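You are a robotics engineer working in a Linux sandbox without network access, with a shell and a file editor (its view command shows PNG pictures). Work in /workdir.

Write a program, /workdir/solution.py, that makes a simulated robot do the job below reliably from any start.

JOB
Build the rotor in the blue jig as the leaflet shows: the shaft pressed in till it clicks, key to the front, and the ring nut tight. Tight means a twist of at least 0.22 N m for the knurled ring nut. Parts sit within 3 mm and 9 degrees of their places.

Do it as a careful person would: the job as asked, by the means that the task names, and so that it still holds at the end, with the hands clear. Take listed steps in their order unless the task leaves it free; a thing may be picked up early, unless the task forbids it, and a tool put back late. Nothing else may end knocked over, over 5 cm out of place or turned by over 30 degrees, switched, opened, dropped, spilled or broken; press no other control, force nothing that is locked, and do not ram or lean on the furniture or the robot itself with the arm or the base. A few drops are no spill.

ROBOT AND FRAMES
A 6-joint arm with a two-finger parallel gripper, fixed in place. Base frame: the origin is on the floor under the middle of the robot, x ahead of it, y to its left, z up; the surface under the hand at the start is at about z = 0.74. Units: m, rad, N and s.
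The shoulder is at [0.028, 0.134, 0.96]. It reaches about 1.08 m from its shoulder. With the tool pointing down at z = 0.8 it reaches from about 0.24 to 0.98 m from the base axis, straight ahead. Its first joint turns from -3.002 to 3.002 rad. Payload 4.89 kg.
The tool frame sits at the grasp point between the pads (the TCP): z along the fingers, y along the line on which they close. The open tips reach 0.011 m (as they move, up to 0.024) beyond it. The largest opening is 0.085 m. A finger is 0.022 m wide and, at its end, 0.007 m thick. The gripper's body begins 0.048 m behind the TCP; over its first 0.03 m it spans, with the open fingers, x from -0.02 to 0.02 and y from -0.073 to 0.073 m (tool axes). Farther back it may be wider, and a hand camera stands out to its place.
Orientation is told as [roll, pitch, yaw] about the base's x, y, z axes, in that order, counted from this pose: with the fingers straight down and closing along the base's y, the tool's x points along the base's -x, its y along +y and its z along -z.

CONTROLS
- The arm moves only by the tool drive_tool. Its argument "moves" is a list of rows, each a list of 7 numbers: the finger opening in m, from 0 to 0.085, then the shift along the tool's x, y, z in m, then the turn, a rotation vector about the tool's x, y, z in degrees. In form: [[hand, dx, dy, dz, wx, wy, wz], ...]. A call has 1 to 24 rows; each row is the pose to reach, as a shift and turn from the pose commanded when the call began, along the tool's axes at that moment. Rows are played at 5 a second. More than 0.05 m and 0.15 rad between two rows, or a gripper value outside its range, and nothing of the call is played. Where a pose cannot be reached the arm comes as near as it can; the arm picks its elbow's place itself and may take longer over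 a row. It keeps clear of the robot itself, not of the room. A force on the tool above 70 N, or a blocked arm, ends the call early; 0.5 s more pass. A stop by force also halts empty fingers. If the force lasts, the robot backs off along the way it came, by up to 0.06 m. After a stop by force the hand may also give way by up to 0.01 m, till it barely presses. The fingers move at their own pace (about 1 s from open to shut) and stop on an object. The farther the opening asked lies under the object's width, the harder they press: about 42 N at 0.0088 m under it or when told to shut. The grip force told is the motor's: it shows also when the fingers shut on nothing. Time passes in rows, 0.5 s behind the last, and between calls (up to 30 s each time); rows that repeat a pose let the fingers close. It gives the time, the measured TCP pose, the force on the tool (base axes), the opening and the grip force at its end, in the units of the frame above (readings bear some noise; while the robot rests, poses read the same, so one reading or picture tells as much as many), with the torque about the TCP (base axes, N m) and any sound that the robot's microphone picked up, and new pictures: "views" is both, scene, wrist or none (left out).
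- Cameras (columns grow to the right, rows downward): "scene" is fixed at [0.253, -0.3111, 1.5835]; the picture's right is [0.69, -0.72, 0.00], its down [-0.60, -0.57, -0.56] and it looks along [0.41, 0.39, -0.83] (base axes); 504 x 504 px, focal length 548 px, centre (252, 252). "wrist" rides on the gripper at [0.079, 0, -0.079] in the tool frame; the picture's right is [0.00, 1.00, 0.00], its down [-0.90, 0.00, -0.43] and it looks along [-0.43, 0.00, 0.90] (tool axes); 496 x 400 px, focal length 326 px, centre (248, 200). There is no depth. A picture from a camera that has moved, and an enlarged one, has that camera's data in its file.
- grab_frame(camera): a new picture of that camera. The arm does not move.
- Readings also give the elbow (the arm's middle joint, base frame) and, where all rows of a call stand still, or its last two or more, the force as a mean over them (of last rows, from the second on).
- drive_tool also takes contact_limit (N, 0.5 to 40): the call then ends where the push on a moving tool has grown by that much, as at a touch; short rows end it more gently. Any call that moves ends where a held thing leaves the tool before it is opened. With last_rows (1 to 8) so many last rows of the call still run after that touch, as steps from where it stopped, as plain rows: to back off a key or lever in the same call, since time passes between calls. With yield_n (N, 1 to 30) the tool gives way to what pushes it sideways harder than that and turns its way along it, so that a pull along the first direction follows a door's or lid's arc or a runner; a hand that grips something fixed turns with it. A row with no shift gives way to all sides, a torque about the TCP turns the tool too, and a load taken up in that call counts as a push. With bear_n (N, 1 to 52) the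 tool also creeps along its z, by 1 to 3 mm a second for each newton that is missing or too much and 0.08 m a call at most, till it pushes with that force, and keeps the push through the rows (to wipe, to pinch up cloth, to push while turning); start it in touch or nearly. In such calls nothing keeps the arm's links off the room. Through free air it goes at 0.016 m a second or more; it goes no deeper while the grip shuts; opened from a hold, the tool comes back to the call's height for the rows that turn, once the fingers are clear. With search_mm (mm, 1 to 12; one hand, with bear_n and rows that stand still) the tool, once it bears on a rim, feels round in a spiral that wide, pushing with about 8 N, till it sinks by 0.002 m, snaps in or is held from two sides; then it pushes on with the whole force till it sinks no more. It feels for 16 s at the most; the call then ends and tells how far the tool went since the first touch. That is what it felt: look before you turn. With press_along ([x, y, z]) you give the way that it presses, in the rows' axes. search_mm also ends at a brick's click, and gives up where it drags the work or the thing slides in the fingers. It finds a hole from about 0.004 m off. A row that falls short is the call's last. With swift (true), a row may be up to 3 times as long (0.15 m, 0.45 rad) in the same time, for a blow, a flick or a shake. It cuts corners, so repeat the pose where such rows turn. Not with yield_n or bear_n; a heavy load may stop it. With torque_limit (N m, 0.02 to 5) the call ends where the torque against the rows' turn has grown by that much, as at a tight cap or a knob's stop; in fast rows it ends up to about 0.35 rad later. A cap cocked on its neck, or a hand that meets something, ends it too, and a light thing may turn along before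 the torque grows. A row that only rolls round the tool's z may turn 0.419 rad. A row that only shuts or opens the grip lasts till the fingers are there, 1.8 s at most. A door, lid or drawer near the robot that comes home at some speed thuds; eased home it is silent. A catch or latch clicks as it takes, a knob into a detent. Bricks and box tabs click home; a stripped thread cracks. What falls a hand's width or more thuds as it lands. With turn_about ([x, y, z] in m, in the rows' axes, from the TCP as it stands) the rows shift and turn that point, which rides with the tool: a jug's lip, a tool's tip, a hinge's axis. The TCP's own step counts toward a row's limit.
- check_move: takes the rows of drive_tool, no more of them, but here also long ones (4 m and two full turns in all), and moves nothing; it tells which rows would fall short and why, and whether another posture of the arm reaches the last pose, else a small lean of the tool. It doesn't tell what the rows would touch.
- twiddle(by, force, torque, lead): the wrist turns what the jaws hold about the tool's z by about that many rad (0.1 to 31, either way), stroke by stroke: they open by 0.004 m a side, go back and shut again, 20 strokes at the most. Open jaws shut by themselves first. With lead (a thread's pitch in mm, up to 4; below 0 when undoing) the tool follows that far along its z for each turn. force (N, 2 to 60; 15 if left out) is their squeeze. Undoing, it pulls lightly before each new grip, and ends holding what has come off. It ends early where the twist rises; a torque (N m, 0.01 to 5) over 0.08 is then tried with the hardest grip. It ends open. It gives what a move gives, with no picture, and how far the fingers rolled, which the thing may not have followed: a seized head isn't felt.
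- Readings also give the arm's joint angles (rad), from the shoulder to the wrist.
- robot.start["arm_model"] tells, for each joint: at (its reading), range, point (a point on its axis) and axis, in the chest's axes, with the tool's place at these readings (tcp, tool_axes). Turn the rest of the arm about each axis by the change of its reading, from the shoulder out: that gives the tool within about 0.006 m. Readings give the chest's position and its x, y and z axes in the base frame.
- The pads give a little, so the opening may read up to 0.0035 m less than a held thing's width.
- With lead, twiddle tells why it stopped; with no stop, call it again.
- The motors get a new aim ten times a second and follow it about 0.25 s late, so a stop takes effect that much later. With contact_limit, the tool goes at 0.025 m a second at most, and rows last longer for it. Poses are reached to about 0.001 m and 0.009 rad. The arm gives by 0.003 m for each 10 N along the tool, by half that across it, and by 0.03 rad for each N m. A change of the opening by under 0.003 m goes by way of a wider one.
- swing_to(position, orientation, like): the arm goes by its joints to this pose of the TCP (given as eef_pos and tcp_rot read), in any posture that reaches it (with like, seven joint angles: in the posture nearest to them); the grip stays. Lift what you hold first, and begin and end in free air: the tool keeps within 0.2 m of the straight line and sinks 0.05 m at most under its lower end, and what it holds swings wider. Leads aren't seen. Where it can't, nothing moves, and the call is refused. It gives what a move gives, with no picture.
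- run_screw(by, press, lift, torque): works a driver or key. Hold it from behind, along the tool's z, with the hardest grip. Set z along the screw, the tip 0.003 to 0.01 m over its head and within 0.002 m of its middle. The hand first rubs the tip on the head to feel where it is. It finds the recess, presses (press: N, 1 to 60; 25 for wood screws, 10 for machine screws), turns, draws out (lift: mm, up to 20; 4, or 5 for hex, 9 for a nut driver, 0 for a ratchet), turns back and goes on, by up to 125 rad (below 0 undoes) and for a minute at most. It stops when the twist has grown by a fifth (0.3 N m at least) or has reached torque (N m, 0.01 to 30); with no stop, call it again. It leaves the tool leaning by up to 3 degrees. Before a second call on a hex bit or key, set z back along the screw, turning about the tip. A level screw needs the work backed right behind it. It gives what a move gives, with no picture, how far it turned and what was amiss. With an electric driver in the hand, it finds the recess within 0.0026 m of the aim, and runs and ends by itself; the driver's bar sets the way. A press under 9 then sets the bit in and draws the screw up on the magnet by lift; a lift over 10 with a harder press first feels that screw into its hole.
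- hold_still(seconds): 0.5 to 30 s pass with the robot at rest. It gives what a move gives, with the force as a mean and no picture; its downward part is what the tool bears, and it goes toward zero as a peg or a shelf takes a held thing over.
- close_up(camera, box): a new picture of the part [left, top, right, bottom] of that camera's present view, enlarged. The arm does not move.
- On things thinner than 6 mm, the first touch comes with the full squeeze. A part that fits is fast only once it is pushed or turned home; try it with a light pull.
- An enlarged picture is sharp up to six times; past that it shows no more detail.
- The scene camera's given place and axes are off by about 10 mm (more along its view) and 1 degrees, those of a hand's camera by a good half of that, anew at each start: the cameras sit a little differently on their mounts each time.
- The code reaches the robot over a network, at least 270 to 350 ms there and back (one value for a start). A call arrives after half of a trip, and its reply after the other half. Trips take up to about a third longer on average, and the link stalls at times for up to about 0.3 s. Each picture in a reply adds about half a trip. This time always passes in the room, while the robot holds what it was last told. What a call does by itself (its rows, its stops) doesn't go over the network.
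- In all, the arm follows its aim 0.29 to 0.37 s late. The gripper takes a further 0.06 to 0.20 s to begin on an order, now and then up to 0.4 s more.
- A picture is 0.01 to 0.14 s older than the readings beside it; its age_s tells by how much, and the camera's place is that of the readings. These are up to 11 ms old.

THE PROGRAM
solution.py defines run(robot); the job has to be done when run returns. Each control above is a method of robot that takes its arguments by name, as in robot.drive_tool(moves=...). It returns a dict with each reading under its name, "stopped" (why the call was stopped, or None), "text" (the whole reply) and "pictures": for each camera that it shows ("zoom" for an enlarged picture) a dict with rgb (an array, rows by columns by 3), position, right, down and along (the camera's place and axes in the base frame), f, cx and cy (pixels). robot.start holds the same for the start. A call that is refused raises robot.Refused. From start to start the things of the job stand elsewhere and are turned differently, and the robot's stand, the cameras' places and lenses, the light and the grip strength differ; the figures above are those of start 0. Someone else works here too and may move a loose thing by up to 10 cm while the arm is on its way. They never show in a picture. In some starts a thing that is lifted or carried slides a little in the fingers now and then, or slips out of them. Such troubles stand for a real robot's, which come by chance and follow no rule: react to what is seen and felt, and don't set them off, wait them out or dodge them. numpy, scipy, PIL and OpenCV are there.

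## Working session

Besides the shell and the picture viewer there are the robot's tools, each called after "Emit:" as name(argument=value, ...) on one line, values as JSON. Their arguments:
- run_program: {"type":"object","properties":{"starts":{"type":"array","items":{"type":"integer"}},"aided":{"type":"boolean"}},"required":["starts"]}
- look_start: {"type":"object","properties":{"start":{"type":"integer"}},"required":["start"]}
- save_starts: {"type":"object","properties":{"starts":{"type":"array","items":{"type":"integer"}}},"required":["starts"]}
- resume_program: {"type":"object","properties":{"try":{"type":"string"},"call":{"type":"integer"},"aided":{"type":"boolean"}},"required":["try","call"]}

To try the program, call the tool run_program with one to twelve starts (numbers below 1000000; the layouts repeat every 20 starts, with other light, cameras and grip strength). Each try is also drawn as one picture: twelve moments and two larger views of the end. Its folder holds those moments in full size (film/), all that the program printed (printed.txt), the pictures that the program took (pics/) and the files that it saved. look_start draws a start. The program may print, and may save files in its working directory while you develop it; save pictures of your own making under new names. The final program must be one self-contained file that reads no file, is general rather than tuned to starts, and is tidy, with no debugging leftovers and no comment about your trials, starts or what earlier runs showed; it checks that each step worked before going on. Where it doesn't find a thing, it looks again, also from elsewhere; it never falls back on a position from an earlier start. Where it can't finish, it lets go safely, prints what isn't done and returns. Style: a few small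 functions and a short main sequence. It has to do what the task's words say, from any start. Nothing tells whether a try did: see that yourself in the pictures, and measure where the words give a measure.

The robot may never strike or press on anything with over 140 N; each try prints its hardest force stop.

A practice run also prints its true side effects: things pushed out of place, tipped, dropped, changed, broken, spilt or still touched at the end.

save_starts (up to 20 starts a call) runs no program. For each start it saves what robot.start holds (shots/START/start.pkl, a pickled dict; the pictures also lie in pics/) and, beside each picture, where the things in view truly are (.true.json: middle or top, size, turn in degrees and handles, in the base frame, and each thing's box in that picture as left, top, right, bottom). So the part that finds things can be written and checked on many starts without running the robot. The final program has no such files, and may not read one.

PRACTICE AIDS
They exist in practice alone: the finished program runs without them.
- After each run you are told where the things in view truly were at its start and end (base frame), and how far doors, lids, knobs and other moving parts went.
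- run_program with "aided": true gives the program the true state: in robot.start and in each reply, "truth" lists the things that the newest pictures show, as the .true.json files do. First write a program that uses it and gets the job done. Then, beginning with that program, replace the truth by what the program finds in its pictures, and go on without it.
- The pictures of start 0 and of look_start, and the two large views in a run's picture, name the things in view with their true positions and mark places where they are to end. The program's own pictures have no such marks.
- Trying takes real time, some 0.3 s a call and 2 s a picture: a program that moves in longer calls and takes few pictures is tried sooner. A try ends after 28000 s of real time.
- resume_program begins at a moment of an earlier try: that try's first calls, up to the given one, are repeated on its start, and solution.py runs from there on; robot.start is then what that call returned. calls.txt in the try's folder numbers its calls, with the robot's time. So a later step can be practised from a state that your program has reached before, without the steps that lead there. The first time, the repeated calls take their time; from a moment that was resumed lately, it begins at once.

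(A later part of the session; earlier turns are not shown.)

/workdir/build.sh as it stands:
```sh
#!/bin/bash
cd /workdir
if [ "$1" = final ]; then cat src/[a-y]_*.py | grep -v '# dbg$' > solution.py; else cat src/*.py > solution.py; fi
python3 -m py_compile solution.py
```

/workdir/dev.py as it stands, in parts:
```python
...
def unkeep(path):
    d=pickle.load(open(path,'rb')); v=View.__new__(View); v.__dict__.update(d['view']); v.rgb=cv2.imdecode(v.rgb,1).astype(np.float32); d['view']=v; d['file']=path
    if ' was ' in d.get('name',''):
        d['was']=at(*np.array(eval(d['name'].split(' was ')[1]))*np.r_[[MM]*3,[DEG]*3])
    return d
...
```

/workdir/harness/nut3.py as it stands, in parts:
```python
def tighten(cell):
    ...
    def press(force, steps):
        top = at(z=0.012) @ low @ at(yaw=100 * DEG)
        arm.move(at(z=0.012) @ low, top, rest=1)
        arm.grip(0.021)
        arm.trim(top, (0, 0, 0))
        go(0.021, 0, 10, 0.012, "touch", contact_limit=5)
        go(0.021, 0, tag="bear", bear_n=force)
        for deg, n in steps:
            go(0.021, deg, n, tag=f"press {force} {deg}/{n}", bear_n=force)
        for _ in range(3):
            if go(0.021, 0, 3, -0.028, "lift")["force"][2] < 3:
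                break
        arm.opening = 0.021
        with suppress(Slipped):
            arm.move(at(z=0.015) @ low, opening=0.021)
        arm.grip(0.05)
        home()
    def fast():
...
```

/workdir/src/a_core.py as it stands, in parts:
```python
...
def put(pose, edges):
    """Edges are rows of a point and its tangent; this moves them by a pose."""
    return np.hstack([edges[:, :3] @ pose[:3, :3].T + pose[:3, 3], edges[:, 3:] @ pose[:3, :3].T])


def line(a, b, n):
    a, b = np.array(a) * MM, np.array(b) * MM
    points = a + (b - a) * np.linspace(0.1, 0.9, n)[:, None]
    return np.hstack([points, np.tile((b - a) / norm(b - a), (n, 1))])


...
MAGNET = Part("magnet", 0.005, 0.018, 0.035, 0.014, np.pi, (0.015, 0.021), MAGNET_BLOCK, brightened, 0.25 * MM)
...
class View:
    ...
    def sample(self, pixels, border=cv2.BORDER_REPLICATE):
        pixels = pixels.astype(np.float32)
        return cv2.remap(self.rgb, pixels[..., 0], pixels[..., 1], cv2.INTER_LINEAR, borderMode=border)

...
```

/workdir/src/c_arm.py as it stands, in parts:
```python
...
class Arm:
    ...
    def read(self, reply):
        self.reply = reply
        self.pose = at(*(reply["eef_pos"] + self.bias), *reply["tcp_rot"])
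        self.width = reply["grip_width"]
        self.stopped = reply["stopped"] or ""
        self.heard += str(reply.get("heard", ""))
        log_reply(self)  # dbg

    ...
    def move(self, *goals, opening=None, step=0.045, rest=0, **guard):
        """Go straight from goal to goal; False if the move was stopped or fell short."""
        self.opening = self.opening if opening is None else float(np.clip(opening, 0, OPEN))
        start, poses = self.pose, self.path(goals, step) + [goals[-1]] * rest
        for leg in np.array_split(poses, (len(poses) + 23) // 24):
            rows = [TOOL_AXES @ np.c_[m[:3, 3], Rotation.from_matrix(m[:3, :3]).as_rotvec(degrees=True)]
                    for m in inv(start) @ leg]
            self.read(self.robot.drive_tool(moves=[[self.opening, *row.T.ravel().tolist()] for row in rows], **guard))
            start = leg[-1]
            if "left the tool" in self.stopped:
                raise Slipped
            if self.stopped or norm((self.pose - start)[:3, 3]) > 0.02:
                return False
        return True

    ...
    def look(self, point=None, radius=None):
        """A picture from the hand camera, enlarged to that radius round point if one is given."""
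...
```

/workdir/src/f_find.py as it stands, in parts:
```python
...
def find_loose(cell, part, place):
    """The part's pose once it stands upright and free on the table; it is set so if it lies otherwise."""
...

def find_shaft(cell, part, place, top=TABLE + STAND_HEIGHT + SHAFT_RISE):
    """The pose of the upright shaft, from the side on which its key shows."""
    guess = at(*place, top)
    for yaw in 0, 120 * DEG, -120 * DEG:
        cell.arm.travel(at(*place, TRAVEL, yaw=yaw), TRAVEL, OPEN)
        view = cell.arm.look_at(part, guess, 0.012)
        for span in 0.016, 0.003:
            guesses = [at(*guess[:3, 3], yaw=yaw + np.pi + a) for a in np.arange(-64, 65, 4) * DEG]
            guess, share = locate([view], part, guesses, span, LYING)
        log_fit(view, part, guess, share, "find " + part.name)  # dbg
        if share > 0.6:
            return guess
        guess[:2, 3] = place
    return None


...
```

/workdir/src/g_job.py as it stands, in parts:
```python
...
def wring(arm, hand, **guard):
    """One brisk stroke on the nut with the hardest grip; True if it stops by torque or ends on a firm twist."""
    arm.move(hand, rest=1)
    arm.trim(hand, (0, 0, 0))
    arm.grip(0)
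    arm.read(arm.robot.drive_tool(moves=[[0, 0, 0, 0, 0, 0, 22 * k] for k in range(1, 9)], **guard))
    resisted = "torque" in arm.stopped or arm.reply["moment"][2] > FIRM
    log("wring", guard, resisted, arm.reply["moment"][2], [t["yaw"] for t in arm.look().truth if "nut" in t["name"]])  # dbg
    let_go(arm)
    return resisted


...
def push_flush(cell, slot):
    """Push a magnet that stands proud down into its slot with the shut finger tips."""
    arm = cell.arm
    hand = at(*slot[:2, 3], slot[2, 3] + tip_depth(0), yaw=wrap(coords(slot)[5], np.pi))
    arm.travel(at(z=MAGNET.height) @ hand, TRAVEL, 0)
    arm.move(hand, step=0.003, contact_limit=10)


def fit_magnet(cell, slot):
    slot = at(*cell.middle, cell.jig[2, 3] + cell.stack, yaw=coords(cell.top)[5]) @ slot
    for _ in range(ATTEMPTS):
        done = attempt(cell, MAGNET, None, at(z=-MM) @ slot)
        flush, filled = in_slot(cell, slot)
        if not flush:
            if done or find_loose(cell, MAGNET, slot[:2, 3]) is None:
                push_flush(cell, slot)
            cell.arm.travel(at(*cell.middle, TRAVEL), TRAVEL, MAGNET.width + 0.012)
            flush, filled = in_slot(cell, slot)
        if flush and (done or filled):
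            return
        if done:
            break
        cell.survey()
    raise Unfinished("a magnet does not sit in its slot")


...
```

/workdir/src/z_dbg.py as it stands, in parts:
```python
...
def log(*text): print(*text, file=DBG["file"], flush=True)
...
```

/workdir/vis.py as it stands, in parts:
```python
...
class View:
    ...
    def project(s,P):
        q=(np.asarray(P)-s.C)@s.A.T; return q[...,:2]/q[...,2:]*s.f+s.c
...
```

View /workdir/v/a.png

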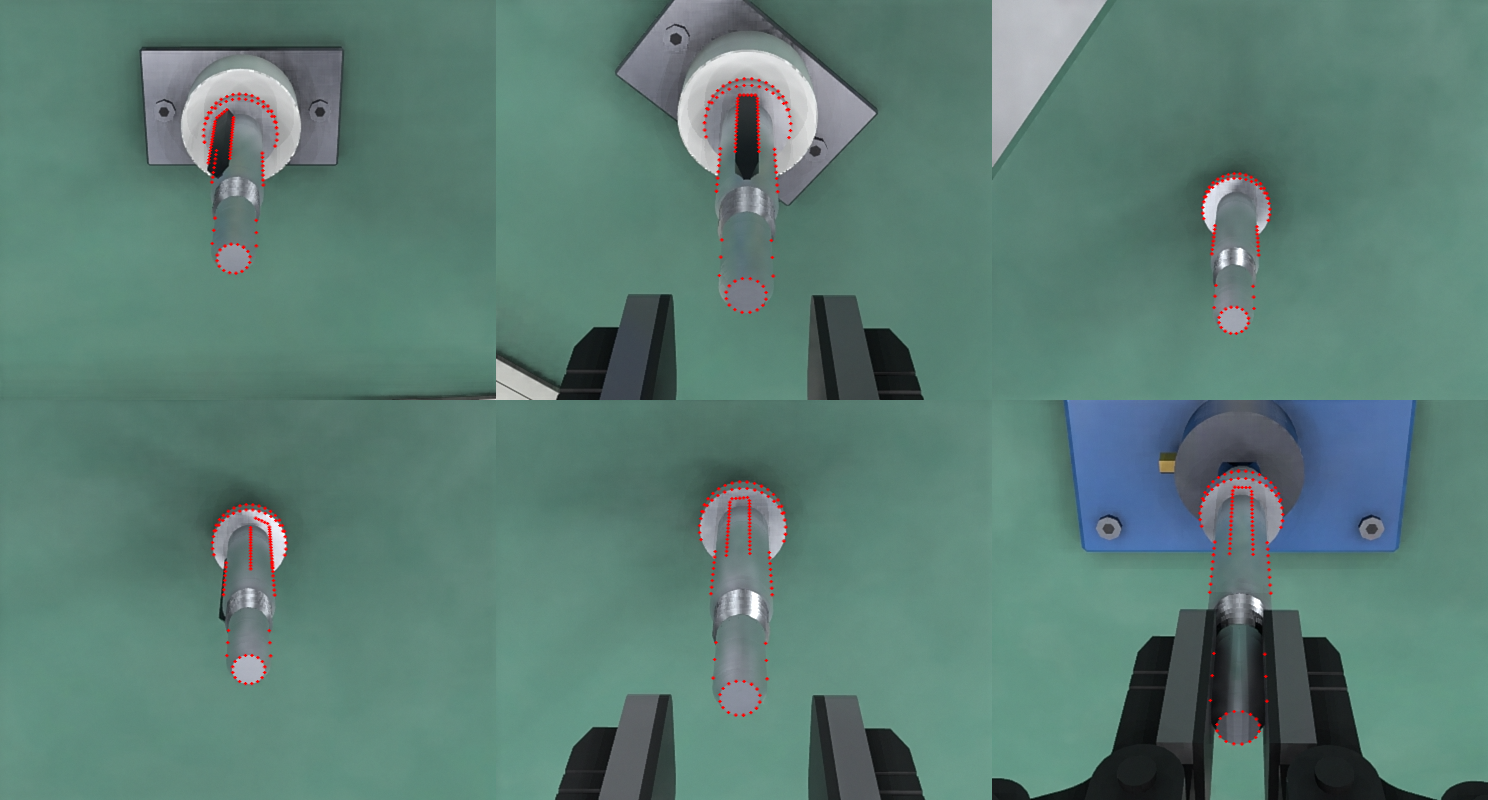

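```bash
cd /workdir && for s in 24 25 26 27 29 30 32 33 34 35; do echo == $s; grep -E "^(short|searched|wring|SLIPPED|relocate|turn up|likely)|fit.* (inspect|slot)" runs/021_start$s/log.txt | cut -c1-130 | awk '/^short/{printf "%s ", $3; next} /slot ridge/{printf "[ridge %s sh %s] ", $4, $NF; next} {print ""; printf "%s", $0}'; echo; done
```

```text
== 24
-0.2 
fit013 inspect end ring level=True posture 0 of [1.0, 0.24, 0.27]: [579.5, -175.1, 748.0, 0.0, 0.0, 175.1] share 1.00-1.8 
fit017 inspect lamination pack level=True posture 0 of [0.99, 0.34]: [786.9, -18.2, 758.0, -0.0, -0.0, 26.5] share 0.99-0.6 
fit021 inspect lamination pack level=True posture 0 of [1.0, 0.37]: [661.2, 242.8, 758.0, -0.0, -0.0, 85.9] share 1.000.2 -2.3 [ridge 4.9 sh 1.00] -2.3 [ridge 5.4 sh 0.97] -1.3 [ridge 5.1 sh 1.00] -2.3 [ridge 7.7 sh 1.00] 
fit041 inspect end ring level=True posture 0 of [1.0, 0.21, 0.24]: [613.3, 94.0, 748.0, -0.0, -0.0, -2.1] share 1.004.2 0.4 
fit046 inspect ring nut level=True posture 0 of [0.98, 0.77, 0.43]: [641.4, -348.0, 753.0, -0.0, -0.0, -0.0] share 0.9810.9 
wring {'torque_limit': 0.23} False 0.04 []
wring {'torque_limit': 0.23} False 0.08 []
wring {'torque_limit': 0.23} True -0.08 []
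wring {'torque_limit': 0.23} True -0.3 []
wring {} False 0.22 []
wring {} False 0.24 []
wring {} False 0.25 []
wring {} False 0.21 []
wring {} False 0.19 []
wring {} False 0.18 []
fit050 inspect ball bearing level=True posture 0 of [1.0, 0.53]: [800.6, -389.6, 748.0, -0.0, -0.0, -0.0] share 1.00-0.3 
== 25
0.2 
fit013 inspect end ring level=True posture 0 of [1.0, 0.2, 0.24]: [489.4, -65.6, 748.0, 0.0, 0.0, -164.9] share 1.00-1.8 
fit017 inspect lamination pack level=True posture 0 of [0.98, 0.36]: [740.7, -67.1, 758.0, 0.0, 0.0, -177.7] share 0.98-2.3 
fit021 inspect lamination pack level=True posture 0 of [1.0, 0.32]: [600.5, 187.3, 758.0, 0.0, -0.0, -77.5] share 1.000.3 -1.5 [ridge 7.2 sh 1.00] -2.0 [ridge 6.7 sh 1.00] 
SLIPPED magnet[ridge 0.6 sh 1.00] -0.9 [ridge 5.2 sh 1.00] 
likely [[655.0, -207.0], [540.0, -300.0], [642.0, -239.0], [713.0, 88.0], [760.0, -380.0], [664.0, -63.0], [570.0, -271.0], [655.0
fit040 inspect magnet level=True posture 0 of [0.92, 0.52, 0.44]: [655.0, -209.3, 745.0, -0.0, -0.0, 115.3] share 0.92
relocate [(np.float64(0.002), 0.018, '[655.0, -209.3, 765.2, 0.0, 0.0, -64.7]', '[479.3, -109.5, 765.2, 0.0, 0.0, -90.0]')]
fit041 inspect magnet level=True posture 0 of [1.0, 0.42, 0.38]: [479.2, -109.4, 745.0, 0.0, 0.0, -90.2] share 1.00
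turn up [479.1, -123.1, 762.6, 0.0, 60.0, -90.2] [479.3, -89.3, 771.2, -0.0, -30.0, -90.0]
SLIPPED magnet[ridge 0.9 sh 1.00] 
likely [[714.0, 88.0], [477.0, -109.0], [664.0, -64.0], [757.0, -377.0], [655.0, -164.0], [670.0, -260.0], [595.0, -158.0], [569.0
fit043 inspect magnet level=True posture 0 of [0.58, 0.45, 0.5]: [705.8, 86.5, 745.0, -0.0, 0.0, 0.5] share 0.58
fit044 inspect magnet level=False posture 1 of [0.58, 0.45, 0.5, 0.58, 0.58, 0.55]: [703.1, 85.2, 776.8, 3.6, 2.9, 179.7] share 0.
fit045 inspect magnet level=True posture 2 of [0.31, 0.5, 0.88]: [480.9, -109.8, 775.0, -0.0, 0.0, 90.3] share 0.88
fit046 inspect magnet level=False posture 2 of [0.31, 0.5, 0.88, 0.28, 0.34, 0.86]: [480.9, -109.8, 775.0, -0.0, 0.0, 90.3] share -2.0 [ridge 7.6 sh 1.00] 
fit050 inspect end ring level=True posture 0 of [1.0, 0.26, 0.28]: [537.7, -265.5, 748.0, -0.0, -0.0, 62.5] share 1.000.6 
fit054 inspect ring nut level=True posture 0 of [0.97, 0.73, 0.46]: [631.8, -247.6, 753.0, -0.0, -0.0, -0.0] share 0.9710.8 
wring {'torque_limit': 0.23} False 0.03 []
wring {'torque_limit': 0.23} False 0.04 []
wring {'torque_limit': 0.23} True -0.43 []
wring {'torque_limit': 0.23} True -0.29 []
wring {} False 0.26 []
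wring {} False 0.25 []
wring {} False 0.27 []
wring {} False 0.35 []
wring {} False 0.35 []
wring {} True 0.39 []
fit058 inspect ball bearing level=True posture 0 of [1.0, 0.57]: [760.9, -376.8, 748.0, -0.0, -0.0, -0.0] share 1.00-0.3 
== 26
-0.1 
fit013 inspect end ring level=True posture 0 of [1.0, 0.24, 0.26]: [499.4, -28.4, 748.0, 0.0, -0.0, -2.6] share 1.00-2.2 
fit017 inspect lamination pack level=True posture 1 of [0.22, 0.25]: [577.1, 72.8, 798.0, 0.0, 0.0, -82.7] share 0.25
fit018 inspect lamination pack level=False posture 0 of [0.22, 0.25, 0.48, 0.33]: [585.2, 70.6, 747.8, -1.7, 1.1, 115.5] share 0.4
fit019 inspect lamination pack level=True posture 0 of [1.0, 0.39]: [461.5, 158.8, 758.0, 0.0, 0.0, -93.7] share 1.00-2.0 
fit023 inspect lamination pack level=True posture 0 of [0.28, 0.24]: [583.4, 72.2, 758.0, 0.0, 0.0, 112.4] share 0.28
fit024 inspect lamination pack level=False posture 0 of [0.28, 0.24, 0.48, 0.33]: [585.2, 70.9, 748.3, -1.4, 0.9, 115.9] share 0.4
fit025 inspect lamination pack level=True posture 0 of [0.99, 0.35]: [630.7, 289.9, 758.0, 0.0, -0.0, -64.8] share 0.990.3 -2.0 [ridge 4.3 sh 1.00] -1.9 [ridge 4.2 sh 1.00] -2.2 [ridge 7.3 sh 1.00] 0.1 [ridge 5.4 sh 1.00] 
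likely [[586.0, 71.0], [597.0, -61.0], [618.0, -123.0], [714.0, 106.0], [627.0, -12.0], [506.0, -160.0], [612.0, -27.0], [680.0, -
fit045 inspect end ring level=True posture 0 of [1.0, 0.25, 0.28]: [585.1, 70.7, 748.0, -0.0, 0.0, 116.2] share 1.000.7 
fit049 inspect ring nut level=True posture 0 of [0.99, 0.72, 0.43]: [505.0, -160.5, 753.0, -0.0, -0.0, -0.0] share 0.9910.7 
wring {'torque_limit': 0.23} False 0.04 []
wring {'torque_limit': 0.23} False 0.04 []
wring {'torque_limit': 0.23} True -0.17 []
wring {'torque_limit': 0.23} True -0.04 []
wring {} True 0.4 []
likely [[573.0, -351.0], [717.0, 133.0], [694.0, -197.0], [599.0, -10.0], [716.0, 84.0], [663.0, -6.0], [662.0, -113.0], [599.0, -
fit053 inspect ball bearing level=True posture 0 of [1.0, 0.54]: [571.7, -351.3, 748.0, -0.0, -0.0, -0.0] share 1.00-0.1 
== 27
-0.1 
fit013 inspect end ring level=True posture 0 of [1.0, 0.31, 0.27]: [586.1, -113.1, 748.0, -0.0, -0.0, 66.1] share 1.00-0.8 
fit017 inspect lamination pack level=True posture 0 of [0.99, 0.37]: [800.5, -13.1, 758.0, -0.0, -0.0, -11.9] share 0.99
SLIPPED lamination pack
fit021 inspect lamination pack level=True posture 0 of [1.0, 0.36]: [764.5, -12.3, 758.0, 0.0, -0.0, -61.2] share 1.00-2.2 
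fit025 inspect lamination pack level=True posture 1 of [0.23, 0.28]: [643.1, 193.5, 798.0, -0.0, -0.0, 99.1] share 0.28
fit026 inspect lamination pack level=False posture 0 of [0.23, 0.28, 0.5, 0.31]: [649.9, 191.6, 747.9, 0.8, 1.1, -148.3] share 0.5
fit027 inspect lamination pack level=True posture 0 of [1.0, 0.36]: [710.2, 354.1, 758.0, -0.0, 0.0, 136.2] share 1.000.4 -2.1 [ridge 5.2 sh 1.00] -0.8 [ridge 6.9 sh 1.00] -2.1 [ridge 7.4 sh 1.00] -1.5 [ridge 5.9 sh 1.00] 
likely [[650.0, 193.0], [720.0, -223.0], [764.0, 158.0], [720.0, -190.0], [618.0, -276.0], [721.0, -280.0], [723.0, -160.0], [664.
fit047 inspect end ring level=True posture 0 of [1.0, 0.25, 0.27]: [650.0, 191.8, 748.0, 0.0, 0.0, -148.6] share 1.000.3 
fit051 inspect ring nut level=True posture 0 of [0.97, 0.83, 0.43]: [618.4, -276.0, 753.0, -0.0, -0.0, -0.0] share 0.9710.7 
wring {'torque_limit': 0.23} False 0.05 []
wring {'torque_limit': 0.23} False -0.01 []
wring {'torque_limit': 0.23} True -0.19 []
wring {'torque_limit': 0.23} True -0.18 []
wring {} True 0.41 []
fit055 inspect ball bearing level=True posture 0 of [1.0, 0.53]: [511.8, -158.6, 748.0, -0.0, -0.0, -0.0] share 1.00-0.7 
== 29
-0.0 
fit013 inspect end ring level=True posture 0 of [1.0, 0.27, 0.27]: [479.8, 34.8, 748.0, -0.0, -0.0, 84.8] share 1.00-1.8 
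fit017 inspect lamination pack level=True posture 0 of [0.98, 0.37]: [851.6, 327.5, 758.0, -0.0, 0.0, 84.8] share 0.98-1.9 
fit021 inspect lamination pack level=True posture 0 of [1.0, 0.31]: [440.9, -81.5, 758.0, -0.0, 0.0, 109.8] share 1.000.7 -2.6 [ridge 5.8 sh 1.00] -1.8 [ridge 6.9 sh 1.00] -1.9 [ridge 7.5 sh 1.00] 
SLIPPED magnet[ridge 1.0 sh 1.00] 
likely [[691.0, -132.0], [611.0, 19.0], [717.0, 183.0], [642.0, 183.0], [640.0, -82.0], [619.0, -249.0], [594.0, 40.0], [575.0, -1
fit040 inspect magnet level=True posture 0 of [0.77, 0.69, 0.59]: [692.7, -149.9, 745.0, 0.0, -0.0, 0.6] share 0.77
fit041 inspect magnet level=False posture 0 of [0.77, 0.69, 0.59, 0.75, 0.73, 0.63]: [692.7, -149.9, 745.0, 0.0, -0.0, 0.6] share 
fit042 inspect magnet level=True posture 1 of [0.52, 0.67, 0.61]: [600.6, 0.9, 758.0, 0.0, 0.0, 90.0] share 0.67
fit043 inspect magnet level=False posture 1 of [0.52, 0.67, 0.61, 0.58, 0.73, 0.71]: [598.4, -2.5, 770.9, -7.7, -5.4, 90.9] share 
fit044 inspect magnet level=True posture 0 of [0.57, 0.55, 0.43]: [707.0, 186.0, 745.0, 0.0, 0.0, -179.9] share 0.57
fit045 inspect magnet level=False posture 0 of [0.57, 0.55, 0.43, 0.5, 0.55, 0.37]: [707.0, 186.0, 745.0, 0.0, 0.0, -179.9] share 
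fit046 inspect magnet level=True posture 0 of [0.35, 0.21, 0.17]: [630.3, 183.5, 745.0, -0.0, 0.0, -74.7] share 0.35
fit047 inspect magnet level=False posture 0 of [0.35, 0.21, 0.17, 0.2, 0.24, 0.27]: [630.3, 183.5, 745.0, -0.0, 0.0, -74.7] share 
fit048 inspect magnet level=True posture 2 of [0.37, 0.48, 0.89]: [647.4, -83.1, 775.0, 0.0, 0.0, -115.7] share 0.89
fit049 inspect magnet level=False posture 2 of [0.37, 0.48, 0.89, 0.5, 0.53, 0.84]: [647.4, -83.1, 775.0, 0.0, 0.0, -115.7] share 
relocate [(np.float64(0.0137), 0.018, '[647.4, -83.1, 785.2, -0.0, -0.0, 64.3]', '[480.4, -9.7, 785.2, 0.0, 0.0, -90.0]')]
fit050 inspect magnet level=True posture 2 of [0.34, 0.5, 0.84]: [480.1, -9.9, 775.0, 0.0, 0.0, 90.6] share 0.84
fit051 inspect magnet level=False posture 2 of [0.34, 0.5, 0.84, 0.31, 0.49, 0.79]: [480.1, -9.9, 775.0, 0.0, 0.0, 90.6] share 0.8-1.7 [ridge 8.0 sh 1.00] 
fit055 inspect end ring level=True posture 0 of [1.0, 0.2, 0.29]: [611.0, 179.8, 748.0, 0.0, 0.0, -136.4] share 1.00
fit059 inspect end ring level=True posture 0 of [1.0, 0.28, 0.26]: [549.4, 194.1, 748.0, 0.0, 0.0, -136.2] share 1.000.7 
fit063 inspect ring nut level=True posture 0 of [0.97, 0.83, 0.42]: [613.9, -247.8, 753.0, 0.0, -0.0, -0.0] share 0.9710.6 
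wring {'torque_limit': 0.23} False 0.0 []
wring {'torque_limit': 0.23} False 0.02 []
wring {'torque_limit': 0.23} True -0.14 []
wring {'torque_limit': 0.23} True -0.12 []
wring {} True 0.4 []
fit067 inspect ball bearing level=True posture 0 of [1.0, 0.54]: [573.2, -114.7, 748.0, -0.0, -0.0, -0.0] share 1.00-0.4 
== 30
0.1 
fit013 inspect end ring level=True posture 0 of [0.99, 0.33, 0.33]: [642.8, -12.9, 748.0, 0.0, -0.0, -36.4] share 0.99-1.2 
fit017 inspect lamination pack level=True posture 0 of [1.0, 0.33]: [589.5, 214.0, 758.0, -0.0, -0.0, 104.5] share 1.00
SLIPPED lamination pack
fit021 inspect lamination pack level=True posture 0 of [1.0, 0.38]: [584.4, 207.8, 758.0, -0.0, -0.0, 103.2] share 1.00-0.4 
fit025 inspect lamination pack level=True posture 0 of [0.99, 0.41]: [687.7, 468.9, 758.0, -0.0, 0.0, 120.3] share 0.990.4 -3.7 [ridge 6.2 sh 0.94] -1.4 [ridge 5.2 sh 1.00] -1.8 [ridge 1.5 sh 0.53] [ridge 7.3 sh 1.00] -0.6 [ridge 7.8 sh 1.00] 
fit046 inspect end ring level=True posture 0 of [0.99, 0.36, 0.34]: [682.5, 243.3, 748.0, -0.0, -0.0, 56.0] share 0.99
SLIPPED end ring
fit050 inspect end ring level=True posture 0 of [1.0, 0.32, 0.27]: [728.8, 277.8, 748.0, -0.0, -0.0, 62.2] share 1.000.5 
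fit054 inspect ring nut level=True posture 0 of [0.96, 0.88, 0.48]: [582.9, -138.1, 753.0, 0.0, -0.0, -0.0] share 0.9610.6 
wring {'torque_limit': 0.23} False 0.04 []
wring {'torque_limit': 0.23} False 0.04 []
wring {'torque_limit': 0.23} True -0.26 []
wring {'torque_limit': 0.23} True -0.13 []
wring {} False 0.23 []
wring {} False 0.18 []
wring {} False 0.19 []
wring {} False 0.17 []
wring {} False 0.24 []
wring {} False 0.23 []
fit058 inspect ball bearing level=True posture 0 of [1.0, 0.56]: [857.8, -316.9, 748.0, 0.0, -0.0, -0.0] share 1.00-0.2 
== 32
0.4 
fit013 inspect end ring level=True posture 0 of [1.0, 0.25, 0.27]: [414.0, -170.7, 748.0, 0.0, 0.0, -142.5] share 1.00-1.8 
fit017 inspect lamination pack level=True posture 0 of [0.96, 0.35]: [701.9, -138.7, 758.0, -0.0, 0.0, 108.2] share 0.96-2.2 
fit021 inspect lamination pack level=True posture 0 of [0.99, 0.36]: [713.7, 183.3, 758.0, 0.0, 0.0, -108.0] share 0.990.6 -0.6 [ridge 6.9 sh 0.91] -2.7 [ridge 6.5 sh 1.00] -1.1 [ridge 6.1 sh 1.00] -1.0 [ridge 6.3 sh 1.00] 
fit041 inspect end ring level=True posture 0 of [1.0, 0.2, 0.25]: [404.1, 60.9, 748.0, 0.0, 0.0, -90.3] share 1.000.6 
fit045 inspect ring nut level=True posture 0 of [0.98, 0.85, 0.35]: [383.1, -334.7, 753.0, 0.0, -0.0, -0.0] share 0.9810.0 
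wring {'torque_limit': 0.23} False 0.01 []
wring {'torque_limit': 0.23} False 0.03 []
wring {'torque_limit': 0.23} True 0.01 []
wring {'torque_limit': 0.23} True -0.14 []
wring {} False 0.25 []
wring {} False 0.25 []
wring {} False 0.27 []
wring {} False 0.26 []
wring {} False 0.23 []
wring {} False 0.22 []
fit049 inspect ball bearing level=True posture 0 of [1.0, 0.57]: [433.9, -470.0, 748.0, 0.0, -0.0, -0.0] share 1.00-0.4 
== 33
-0.2 
fit013 inspect end ring level=True posture 0 of [1.0, 0.19, 0.25]: [497.1, 106.3, 748.0, 0.0, -0.0, -87.7] share 1.00-1.0 
fit017 inspect lamination pack level=True posture 0 of [1.0, 0.29]: [566.0, -37.1, 758.0, -0.0, -0.0, 21.0] share 1.00-1.4 
fit021 inspect lamination pack level=True posture 0 of [0.99, 0.31]: [869.7, 311.1, 758.0, 0.0, -0.0, -63.0] share 0.990.2 -2.3 [ridge 4.6 sh 0.97] -1.4 [ridge 4.9 sh 1.00] -3.3 [ridge 5.5 sh 1.00] -1.0 [ridge 6.6 sh 1.00] 
fit041 inspect end ring level=True posture 0 of [1.0, 0.26, 0.23]: [542.9, -149.0, 748.0, 0.0, -0.0, -39.6] share 1.000.3 
fit045 inspect ring nut level=True posture 0 of [0.98, 0.86, 0.45]: [680.5, -86.9, 753.0, 0.0, -0.0, -0.0] share 0.9810.8 
wring {'torque_limit': 0.23} False 0.02 []
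wring {'torque_limit': 0.23} False 0.05 []
wring {'torque_limit': 0.23} True -0.01 []
wring {'torque_limit': 0.23} True -0.05 []
wring {} False 0.28 []
wring {} False 0.28 []
wring {} True 0.38 []
likely [[554.0, -248.0], [648.0, 93.0], [745.0, -80.0], [714.0, 93.0], [743.0, -243.0], [649.0, -14.0], [765.0, 241.0], [713.0, -1
fit049 inspect ball bearing level=True posture 0 of [1.0, 0.42]: [552.2, -247.7, 748.0, 0.0, -0.0, -0.0] share 1.00-0.8 
== 34
-0.2 
fit013 inspect end ring level=True posture 0 of [1.0, 0.3, 0.33]: [650.2, -146.0, 748.0, -0.0, 0.0, 146.2] share 1.00-1.8 
fit017 inspect lamination pack level=True posture 0 of [1.0, 0.4]: [739.6, 166.8, 758.0, 0.0, -0.0, -9.5] share 1.00-1.6 
fit021 inspect lamination pack level=True posture 0 of [1.0, 0.35]: [736.4, 313.3, 758.0, -0.0, -0.0, 56.2] share 1.000.7 -1.2 [ridge 5.9 sh 1.00] -2.0 [ridge 5.4 sh 0.91] -2.1 [ridge 6.8 sh 1.00] -1.8 [ridge 6.3 sh 1.00] 
fit041 inspect end ring level=True posture 0 of [1.0, 0.27, 0.27]: [560.5, 25.7, 748.0, 0.0, -0.0, -52.7] share 1.00
fit045 inspect end ring level=True posture 0 of [1.0, 0.3, 0.28]: [605.7, -40.5, 748.0, 0.0, -0.0, -52.1] share 1.000.7 
fit049 inspect ring nut level=True posture 0 of [0.99, 0.83, 0.41]: [667.8, -246.4, 753.0, 0.0, -0.0, -0.0] share 0.9910.0 
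wring {'torque_limit': 0.23} False 0.02 []
wring {'torque_limit': 0.23} False 0.02 []
wring {'torque_limit': 0.23} True -0.3 []
wring {'torque_limit': 0.23} True -0.22 []
wring {} False 0.18 []
wring {} False 0.13 []
wring {} False 0.26 []
wring {} False 0.31 []
wring {} False 0.19 []
wring {} False 0.22 []
fit053 inspect ball bearing level=True posture 0 of [1.0, 0.44]: [681.4, -409.0, 748.0, 0.0, -0.0, -0.0] share 1.00-0.4 
== 35
-0.0 
fit013 inspect end ring level=True posture 0 of [1.0, 0.19, 0.27]: [611.2, 111.3, 748.0, 0.0, 0.0, -97.0] share 1.00
fit017 inspect end ring level=True posture 0 of [1.0, 0.28, 0.27]: [665.9, 181.4, 748.0, 0.0, 0.0, -93.4] share 1.00-1.9 
fit021 inspect lamination pack level=True posture 0 of [0.27, 0.27]: [703.1, -125.3, 758.0, -0.0, 0.0, -47.5] share 0.27
fit022 inspect lamination pack level=False posture 0 of [0.27, 0.27, 0.48, 0.2]: [705.4, -127.7, 748.3, 0.4, -0.1, -49.9] share 0.
fit023 inspect lamination pack level=True posture 0 of [0.99, 0.36]: [763.3, 313.0, 758.0, 0.0, 0.0, -84.7] share 0.99-1.5 
fit027 inspect lamination pack level=True posture 0 of [0.3, 0.24]: [703.1, -125.4, 758.0, -0.0, 0.0, -46.7] share 0.30
fit028 inspect lamination pack level=False posture 0 of [0.3, 0.24, 0.48, 0.36]: [705.6, -127.7, 747.8, 0.4, -0.2, -49.2] share 0.
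fit029 inspect lamination pack level=True posture 0 of [1.0, 0.36]: [559.6, 282.0, 758.0, 0.0, 0.0, -100.4] share 1.000.6 -0.8 [ridge 5.9 sh 1.00] -2.4 [ridge 5.7 sh 1.00] -0.6 [ridge 5.4 sh 1.00] -0.9 [ridge 6.4 sh 1.00] 
likely [[706.0, -128.0], [773.0, -206.0], [773.0, -232.0], [814.0, 217.0], [697.0, 40.0], [605.0, -138.0], [772.0, -114.0], [793.0
fit049 inspect end ring level=True posture 0 of [1.0, 0.23, 0.27]: [705.5, -127.7, 748.0, 0.0, -0.0, -50.1] share 1.000.4 
fit053 inspect ring nut level=True posture 0 of [0.99, 0.8, 0.44]: [605.9, -137.7, 753.0, -0.0, -0.0, -0.0] share 0.9910.8 
wring {'torque_limit': 0.23} False 0.01 []
wring {'torque_limit': 0.23} False 0.02 []
wring {'torque_limit': 0.23} True -0.57 []
wring {'torque_limit': 0.23} True -0.4 []
wring {} True 0.48 []
fit057 inspect ball bearing level=True posture 0 of [1.0, 0.5]: [615.1, -197.1, 748.0, -0.0, -0.0, -0.0] share 1.00-0.4 
```

```bash
cd /workdir && cat > t62.py <<'E'
from dev import *
import os
for r in sorted(os.listdir('runs')):
    if not r.startswith(('009','010','011','012','013','021')): continue
    out=[]
    for f in sorted(glob.glob(f'runs/{r}/fit*.pkl')):
        nm=pickle.load(open(f,'rb'))
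        if not nm['name'].startswith(('find shaft',)) or nm['share']<0.55: continue
        d=unkeep(f); view,pose=d['view'],d['pose']
        face = put(pose, line((9.25, 0, -83), (9.25, 0, -45), 9))[:, :3]
        out.append((round(float(d['share']),2), round(float(np.median(view.sample(view.project(face[None])))/np.median(view.rgb)),2)))
    print(r,out)
E
python3 t62.py
```

```text
009_start5 []
009_start6 []
009_start7 []
009_start8 []
010_start5 [(0.79, 0.47)]
010_start6 [(0.84, 0.5)]
010_start7 [(0.8, 0.41)]
010_start8 [(0.83, 0.47)]
011_start10 [(0.81, 0.39)]
011_start11 [(0.74, 0.48)]
011_start12 [(0.81, 0.5)]
011_start13 [(0.81, 0.42)]
011_start14 [(0.79, 0.48)]
011_start15 [(0.85, 0.51)]
011_start16 [(0.8, 0.43)]
011_start9 [(0.8, 0.45)]
012_start10 [(0.77, 0.4), (0.8, 0.4)]
012_start11 [(0.77, 0.49)]
012_start12 []
012_start13 [(0.72, 0.43), (0.66, 1.01), (0.84, 0.33), (0.81, 0.32)]
012_start14 []
012_start9 []
013_start17 [(0.88, 0.44)]
013_start18 [(0.87, 0.47)]
013_start19 [(0.88, 0.54)]
013_start21 [(0.78, 0.48)]
013_start22 [(0.78, 0.51)]
013_start23 [(0.86, 0.41)]
021_start24 [(0.8, 0.46)]
021_start25 [(0.8, 0.51)]
021_start26 [(0.81, 0.46)]
021_start27 [(0.8, 0.43)]
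021_start28 [(0.87, 0.44)]
021_start29 [(0.83, 0.42)]
021_start30 [(0.81, 0.42)]
021_start31 [(0.86, 0.47), (0.73, 1.0), (0.73, 0.98), (0.74, 0.88), (0.73, 0.97), (0.79, 1.01), (0.71, 0.89), (0.73, 0.98), (0.75, 1.01), (0.75, 0.89)]
021_start32 [(0.86, 0.45)]
021_start33 [(0.88, 0.48)]
021_start34 [(0.87, 0.5)]
021_start35 [(0.86, 0.48)]
```

```bash
cd /workdir && python3 - <<'E'
p='src/f_find.py'; s=open(p).read()
s=s.replace('''def find_shaft(cell, part, place,''','''def key_shows(view, pose):
    """Whether the shaft's black key lies where the pose has it."""
    face = put(pose, line((9.25, 0, -70), (9.25, 0, -40), 9))[None, :, :3]
    return np.median(view.sample(view.project(face))) < 0.65 * np.median(view.rgb)


def find_shaft(cell, part, place,''')
s=s.replace('''        if share > 0.6:
            return guess
''','''        if share > 0.6 and key_shows(view, guess):
            return guess
''')
open(p,'w').write(s)
p='src/c_arm.py'; s=open(p).read()
s=s.replace('''            if "left the tool" in self.stopped:
                raise Slipped
''','''            if "left the tool" in self.stopped:
                if self.taken_at is None:
                    return self.move(*goals, step=step, rest=rest, **guard)
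                raise Slipped
''')
open(p,'w').write(s)
p='src/g_job.py'; s=open(p).read()
s=s.replace('''            if done or find_loose(cell, MAGNET, slot[:2, 3]) is None:
                push_flush(cell, slot)
''','''            with suppress(Slipped):
                if done or find_loose(cell, MAGNET, slot[:2, 3]) is None:
                    push_flush(cell, slot)
''')
open(p,'w').write(s)
E
sed -i 's/line((9.25, 0, -83), (9.25, 0, -45), 9)/line((9.25, 0, -70), (9.25, 0, -40), 9)/' t62.py; python3 t62.py | cut -c1-200 | tail -28; grep -n "taken_at" src/*.py
```

```text
011_start14 [(0.79, 0.38)]
011_start15 [(0.85, 0.41)]
011_start16 [(0.8, 0.35)]
011_start9 [(0.8, 0.36)]
012_start10 [(0.77, 0.32), (0.8, 0.3)]
012_start11 [(0.77, 0.39)]
012_start12 []
012_start13 [(0.72, 0.35), (0.66, 0.96), (0.84, 0.31), (0.81, 0.32)]
012_start14 []
012_start9 []
013_start17 [(0.88, 0.35)]
013_start18 [(0.87, 0.39)]
013_start19 [(0.88, 0.44)]
013_start21 [(0.78, 0.39)]
013_start22 [(0.78, 0.42)]
013_start23 [(0.86, 0.32)]
021_start24 [(0.8, 0.37)]
021_start25 [(0.8, 0.45)]
021_start26 [(0.81, 0.4)]
021_start27 [(0.8, 0.36)]
021_start28 [(0.87, 0.38)]
021_start29 [(0.83, 0.35)]
021_start30 [(0.81, 0.33)]
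021_start31 [(0.86, 0.37), (0.73, 0.97), (0.73, 0.98), (0.74, 0.89), (0.73, 0.97), (0.79, 0.97), (0.71, 0.88), (0.73, 0.98), (0.75, 0.98), (0.75, 0.9)]
021_start32 [(0.86, 0.38)]
021_start33 [(0.88, 0.38)]
021_start34 [(0.87, 0.4)]
021_start35 [(0.86, 0.41)]
src/c_arm.py:23:        self.taken_at = None
src/c_arm.py:55:                if self.taken_at is None:
src/e_hold.py:28:    arm.taken_at = arm.pose
src/e_hold.py:34:    arm.taken_at = None
src/g_job.py:108:        arm.opening, arm.taken_at = NUT.width + 0.012, None
src/g_job.py:137:    set_down(arm, arm.taken_at)
src/g_job.py:149:        done, cell.arm.taken_at = False, None
src/g_job.py:234:        if arm.taken_at is not None:
src/g_job.py:235:            set_down(arm, arm.taken_at)
```

```bash
cd /workdir && python3 - <<'E'
p='src/c_arm.py'; s=open(p).read()
s=s.replace('''                    return self.move(*goals, step=step, rest=rest, **guard)
                raise Slipped
''','''                    return self.move(*goals, step=step, rest=rest, **guard)
                self.taken_at = None
                raise Slipped
''')
open(p,'w').write(s)
p='src/g_job.py'; s=open(p).read()
s=s.replace('''    log("wring", guard, resisted, arm.reply["moment"][2], [t["yaw"] for t in arm.look().truth if "nut" in t["name"]])  # dbg''','''    log("wring", guard, resisted, arm.reply["moment"][2])  # dbg''')
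open(p,'w').write(s)
E
./build.sh; du -sh runs; df -h . | tail -1
```

```text
980M	runs
/dev/vda        252G  2.4G   79G   3% /
```

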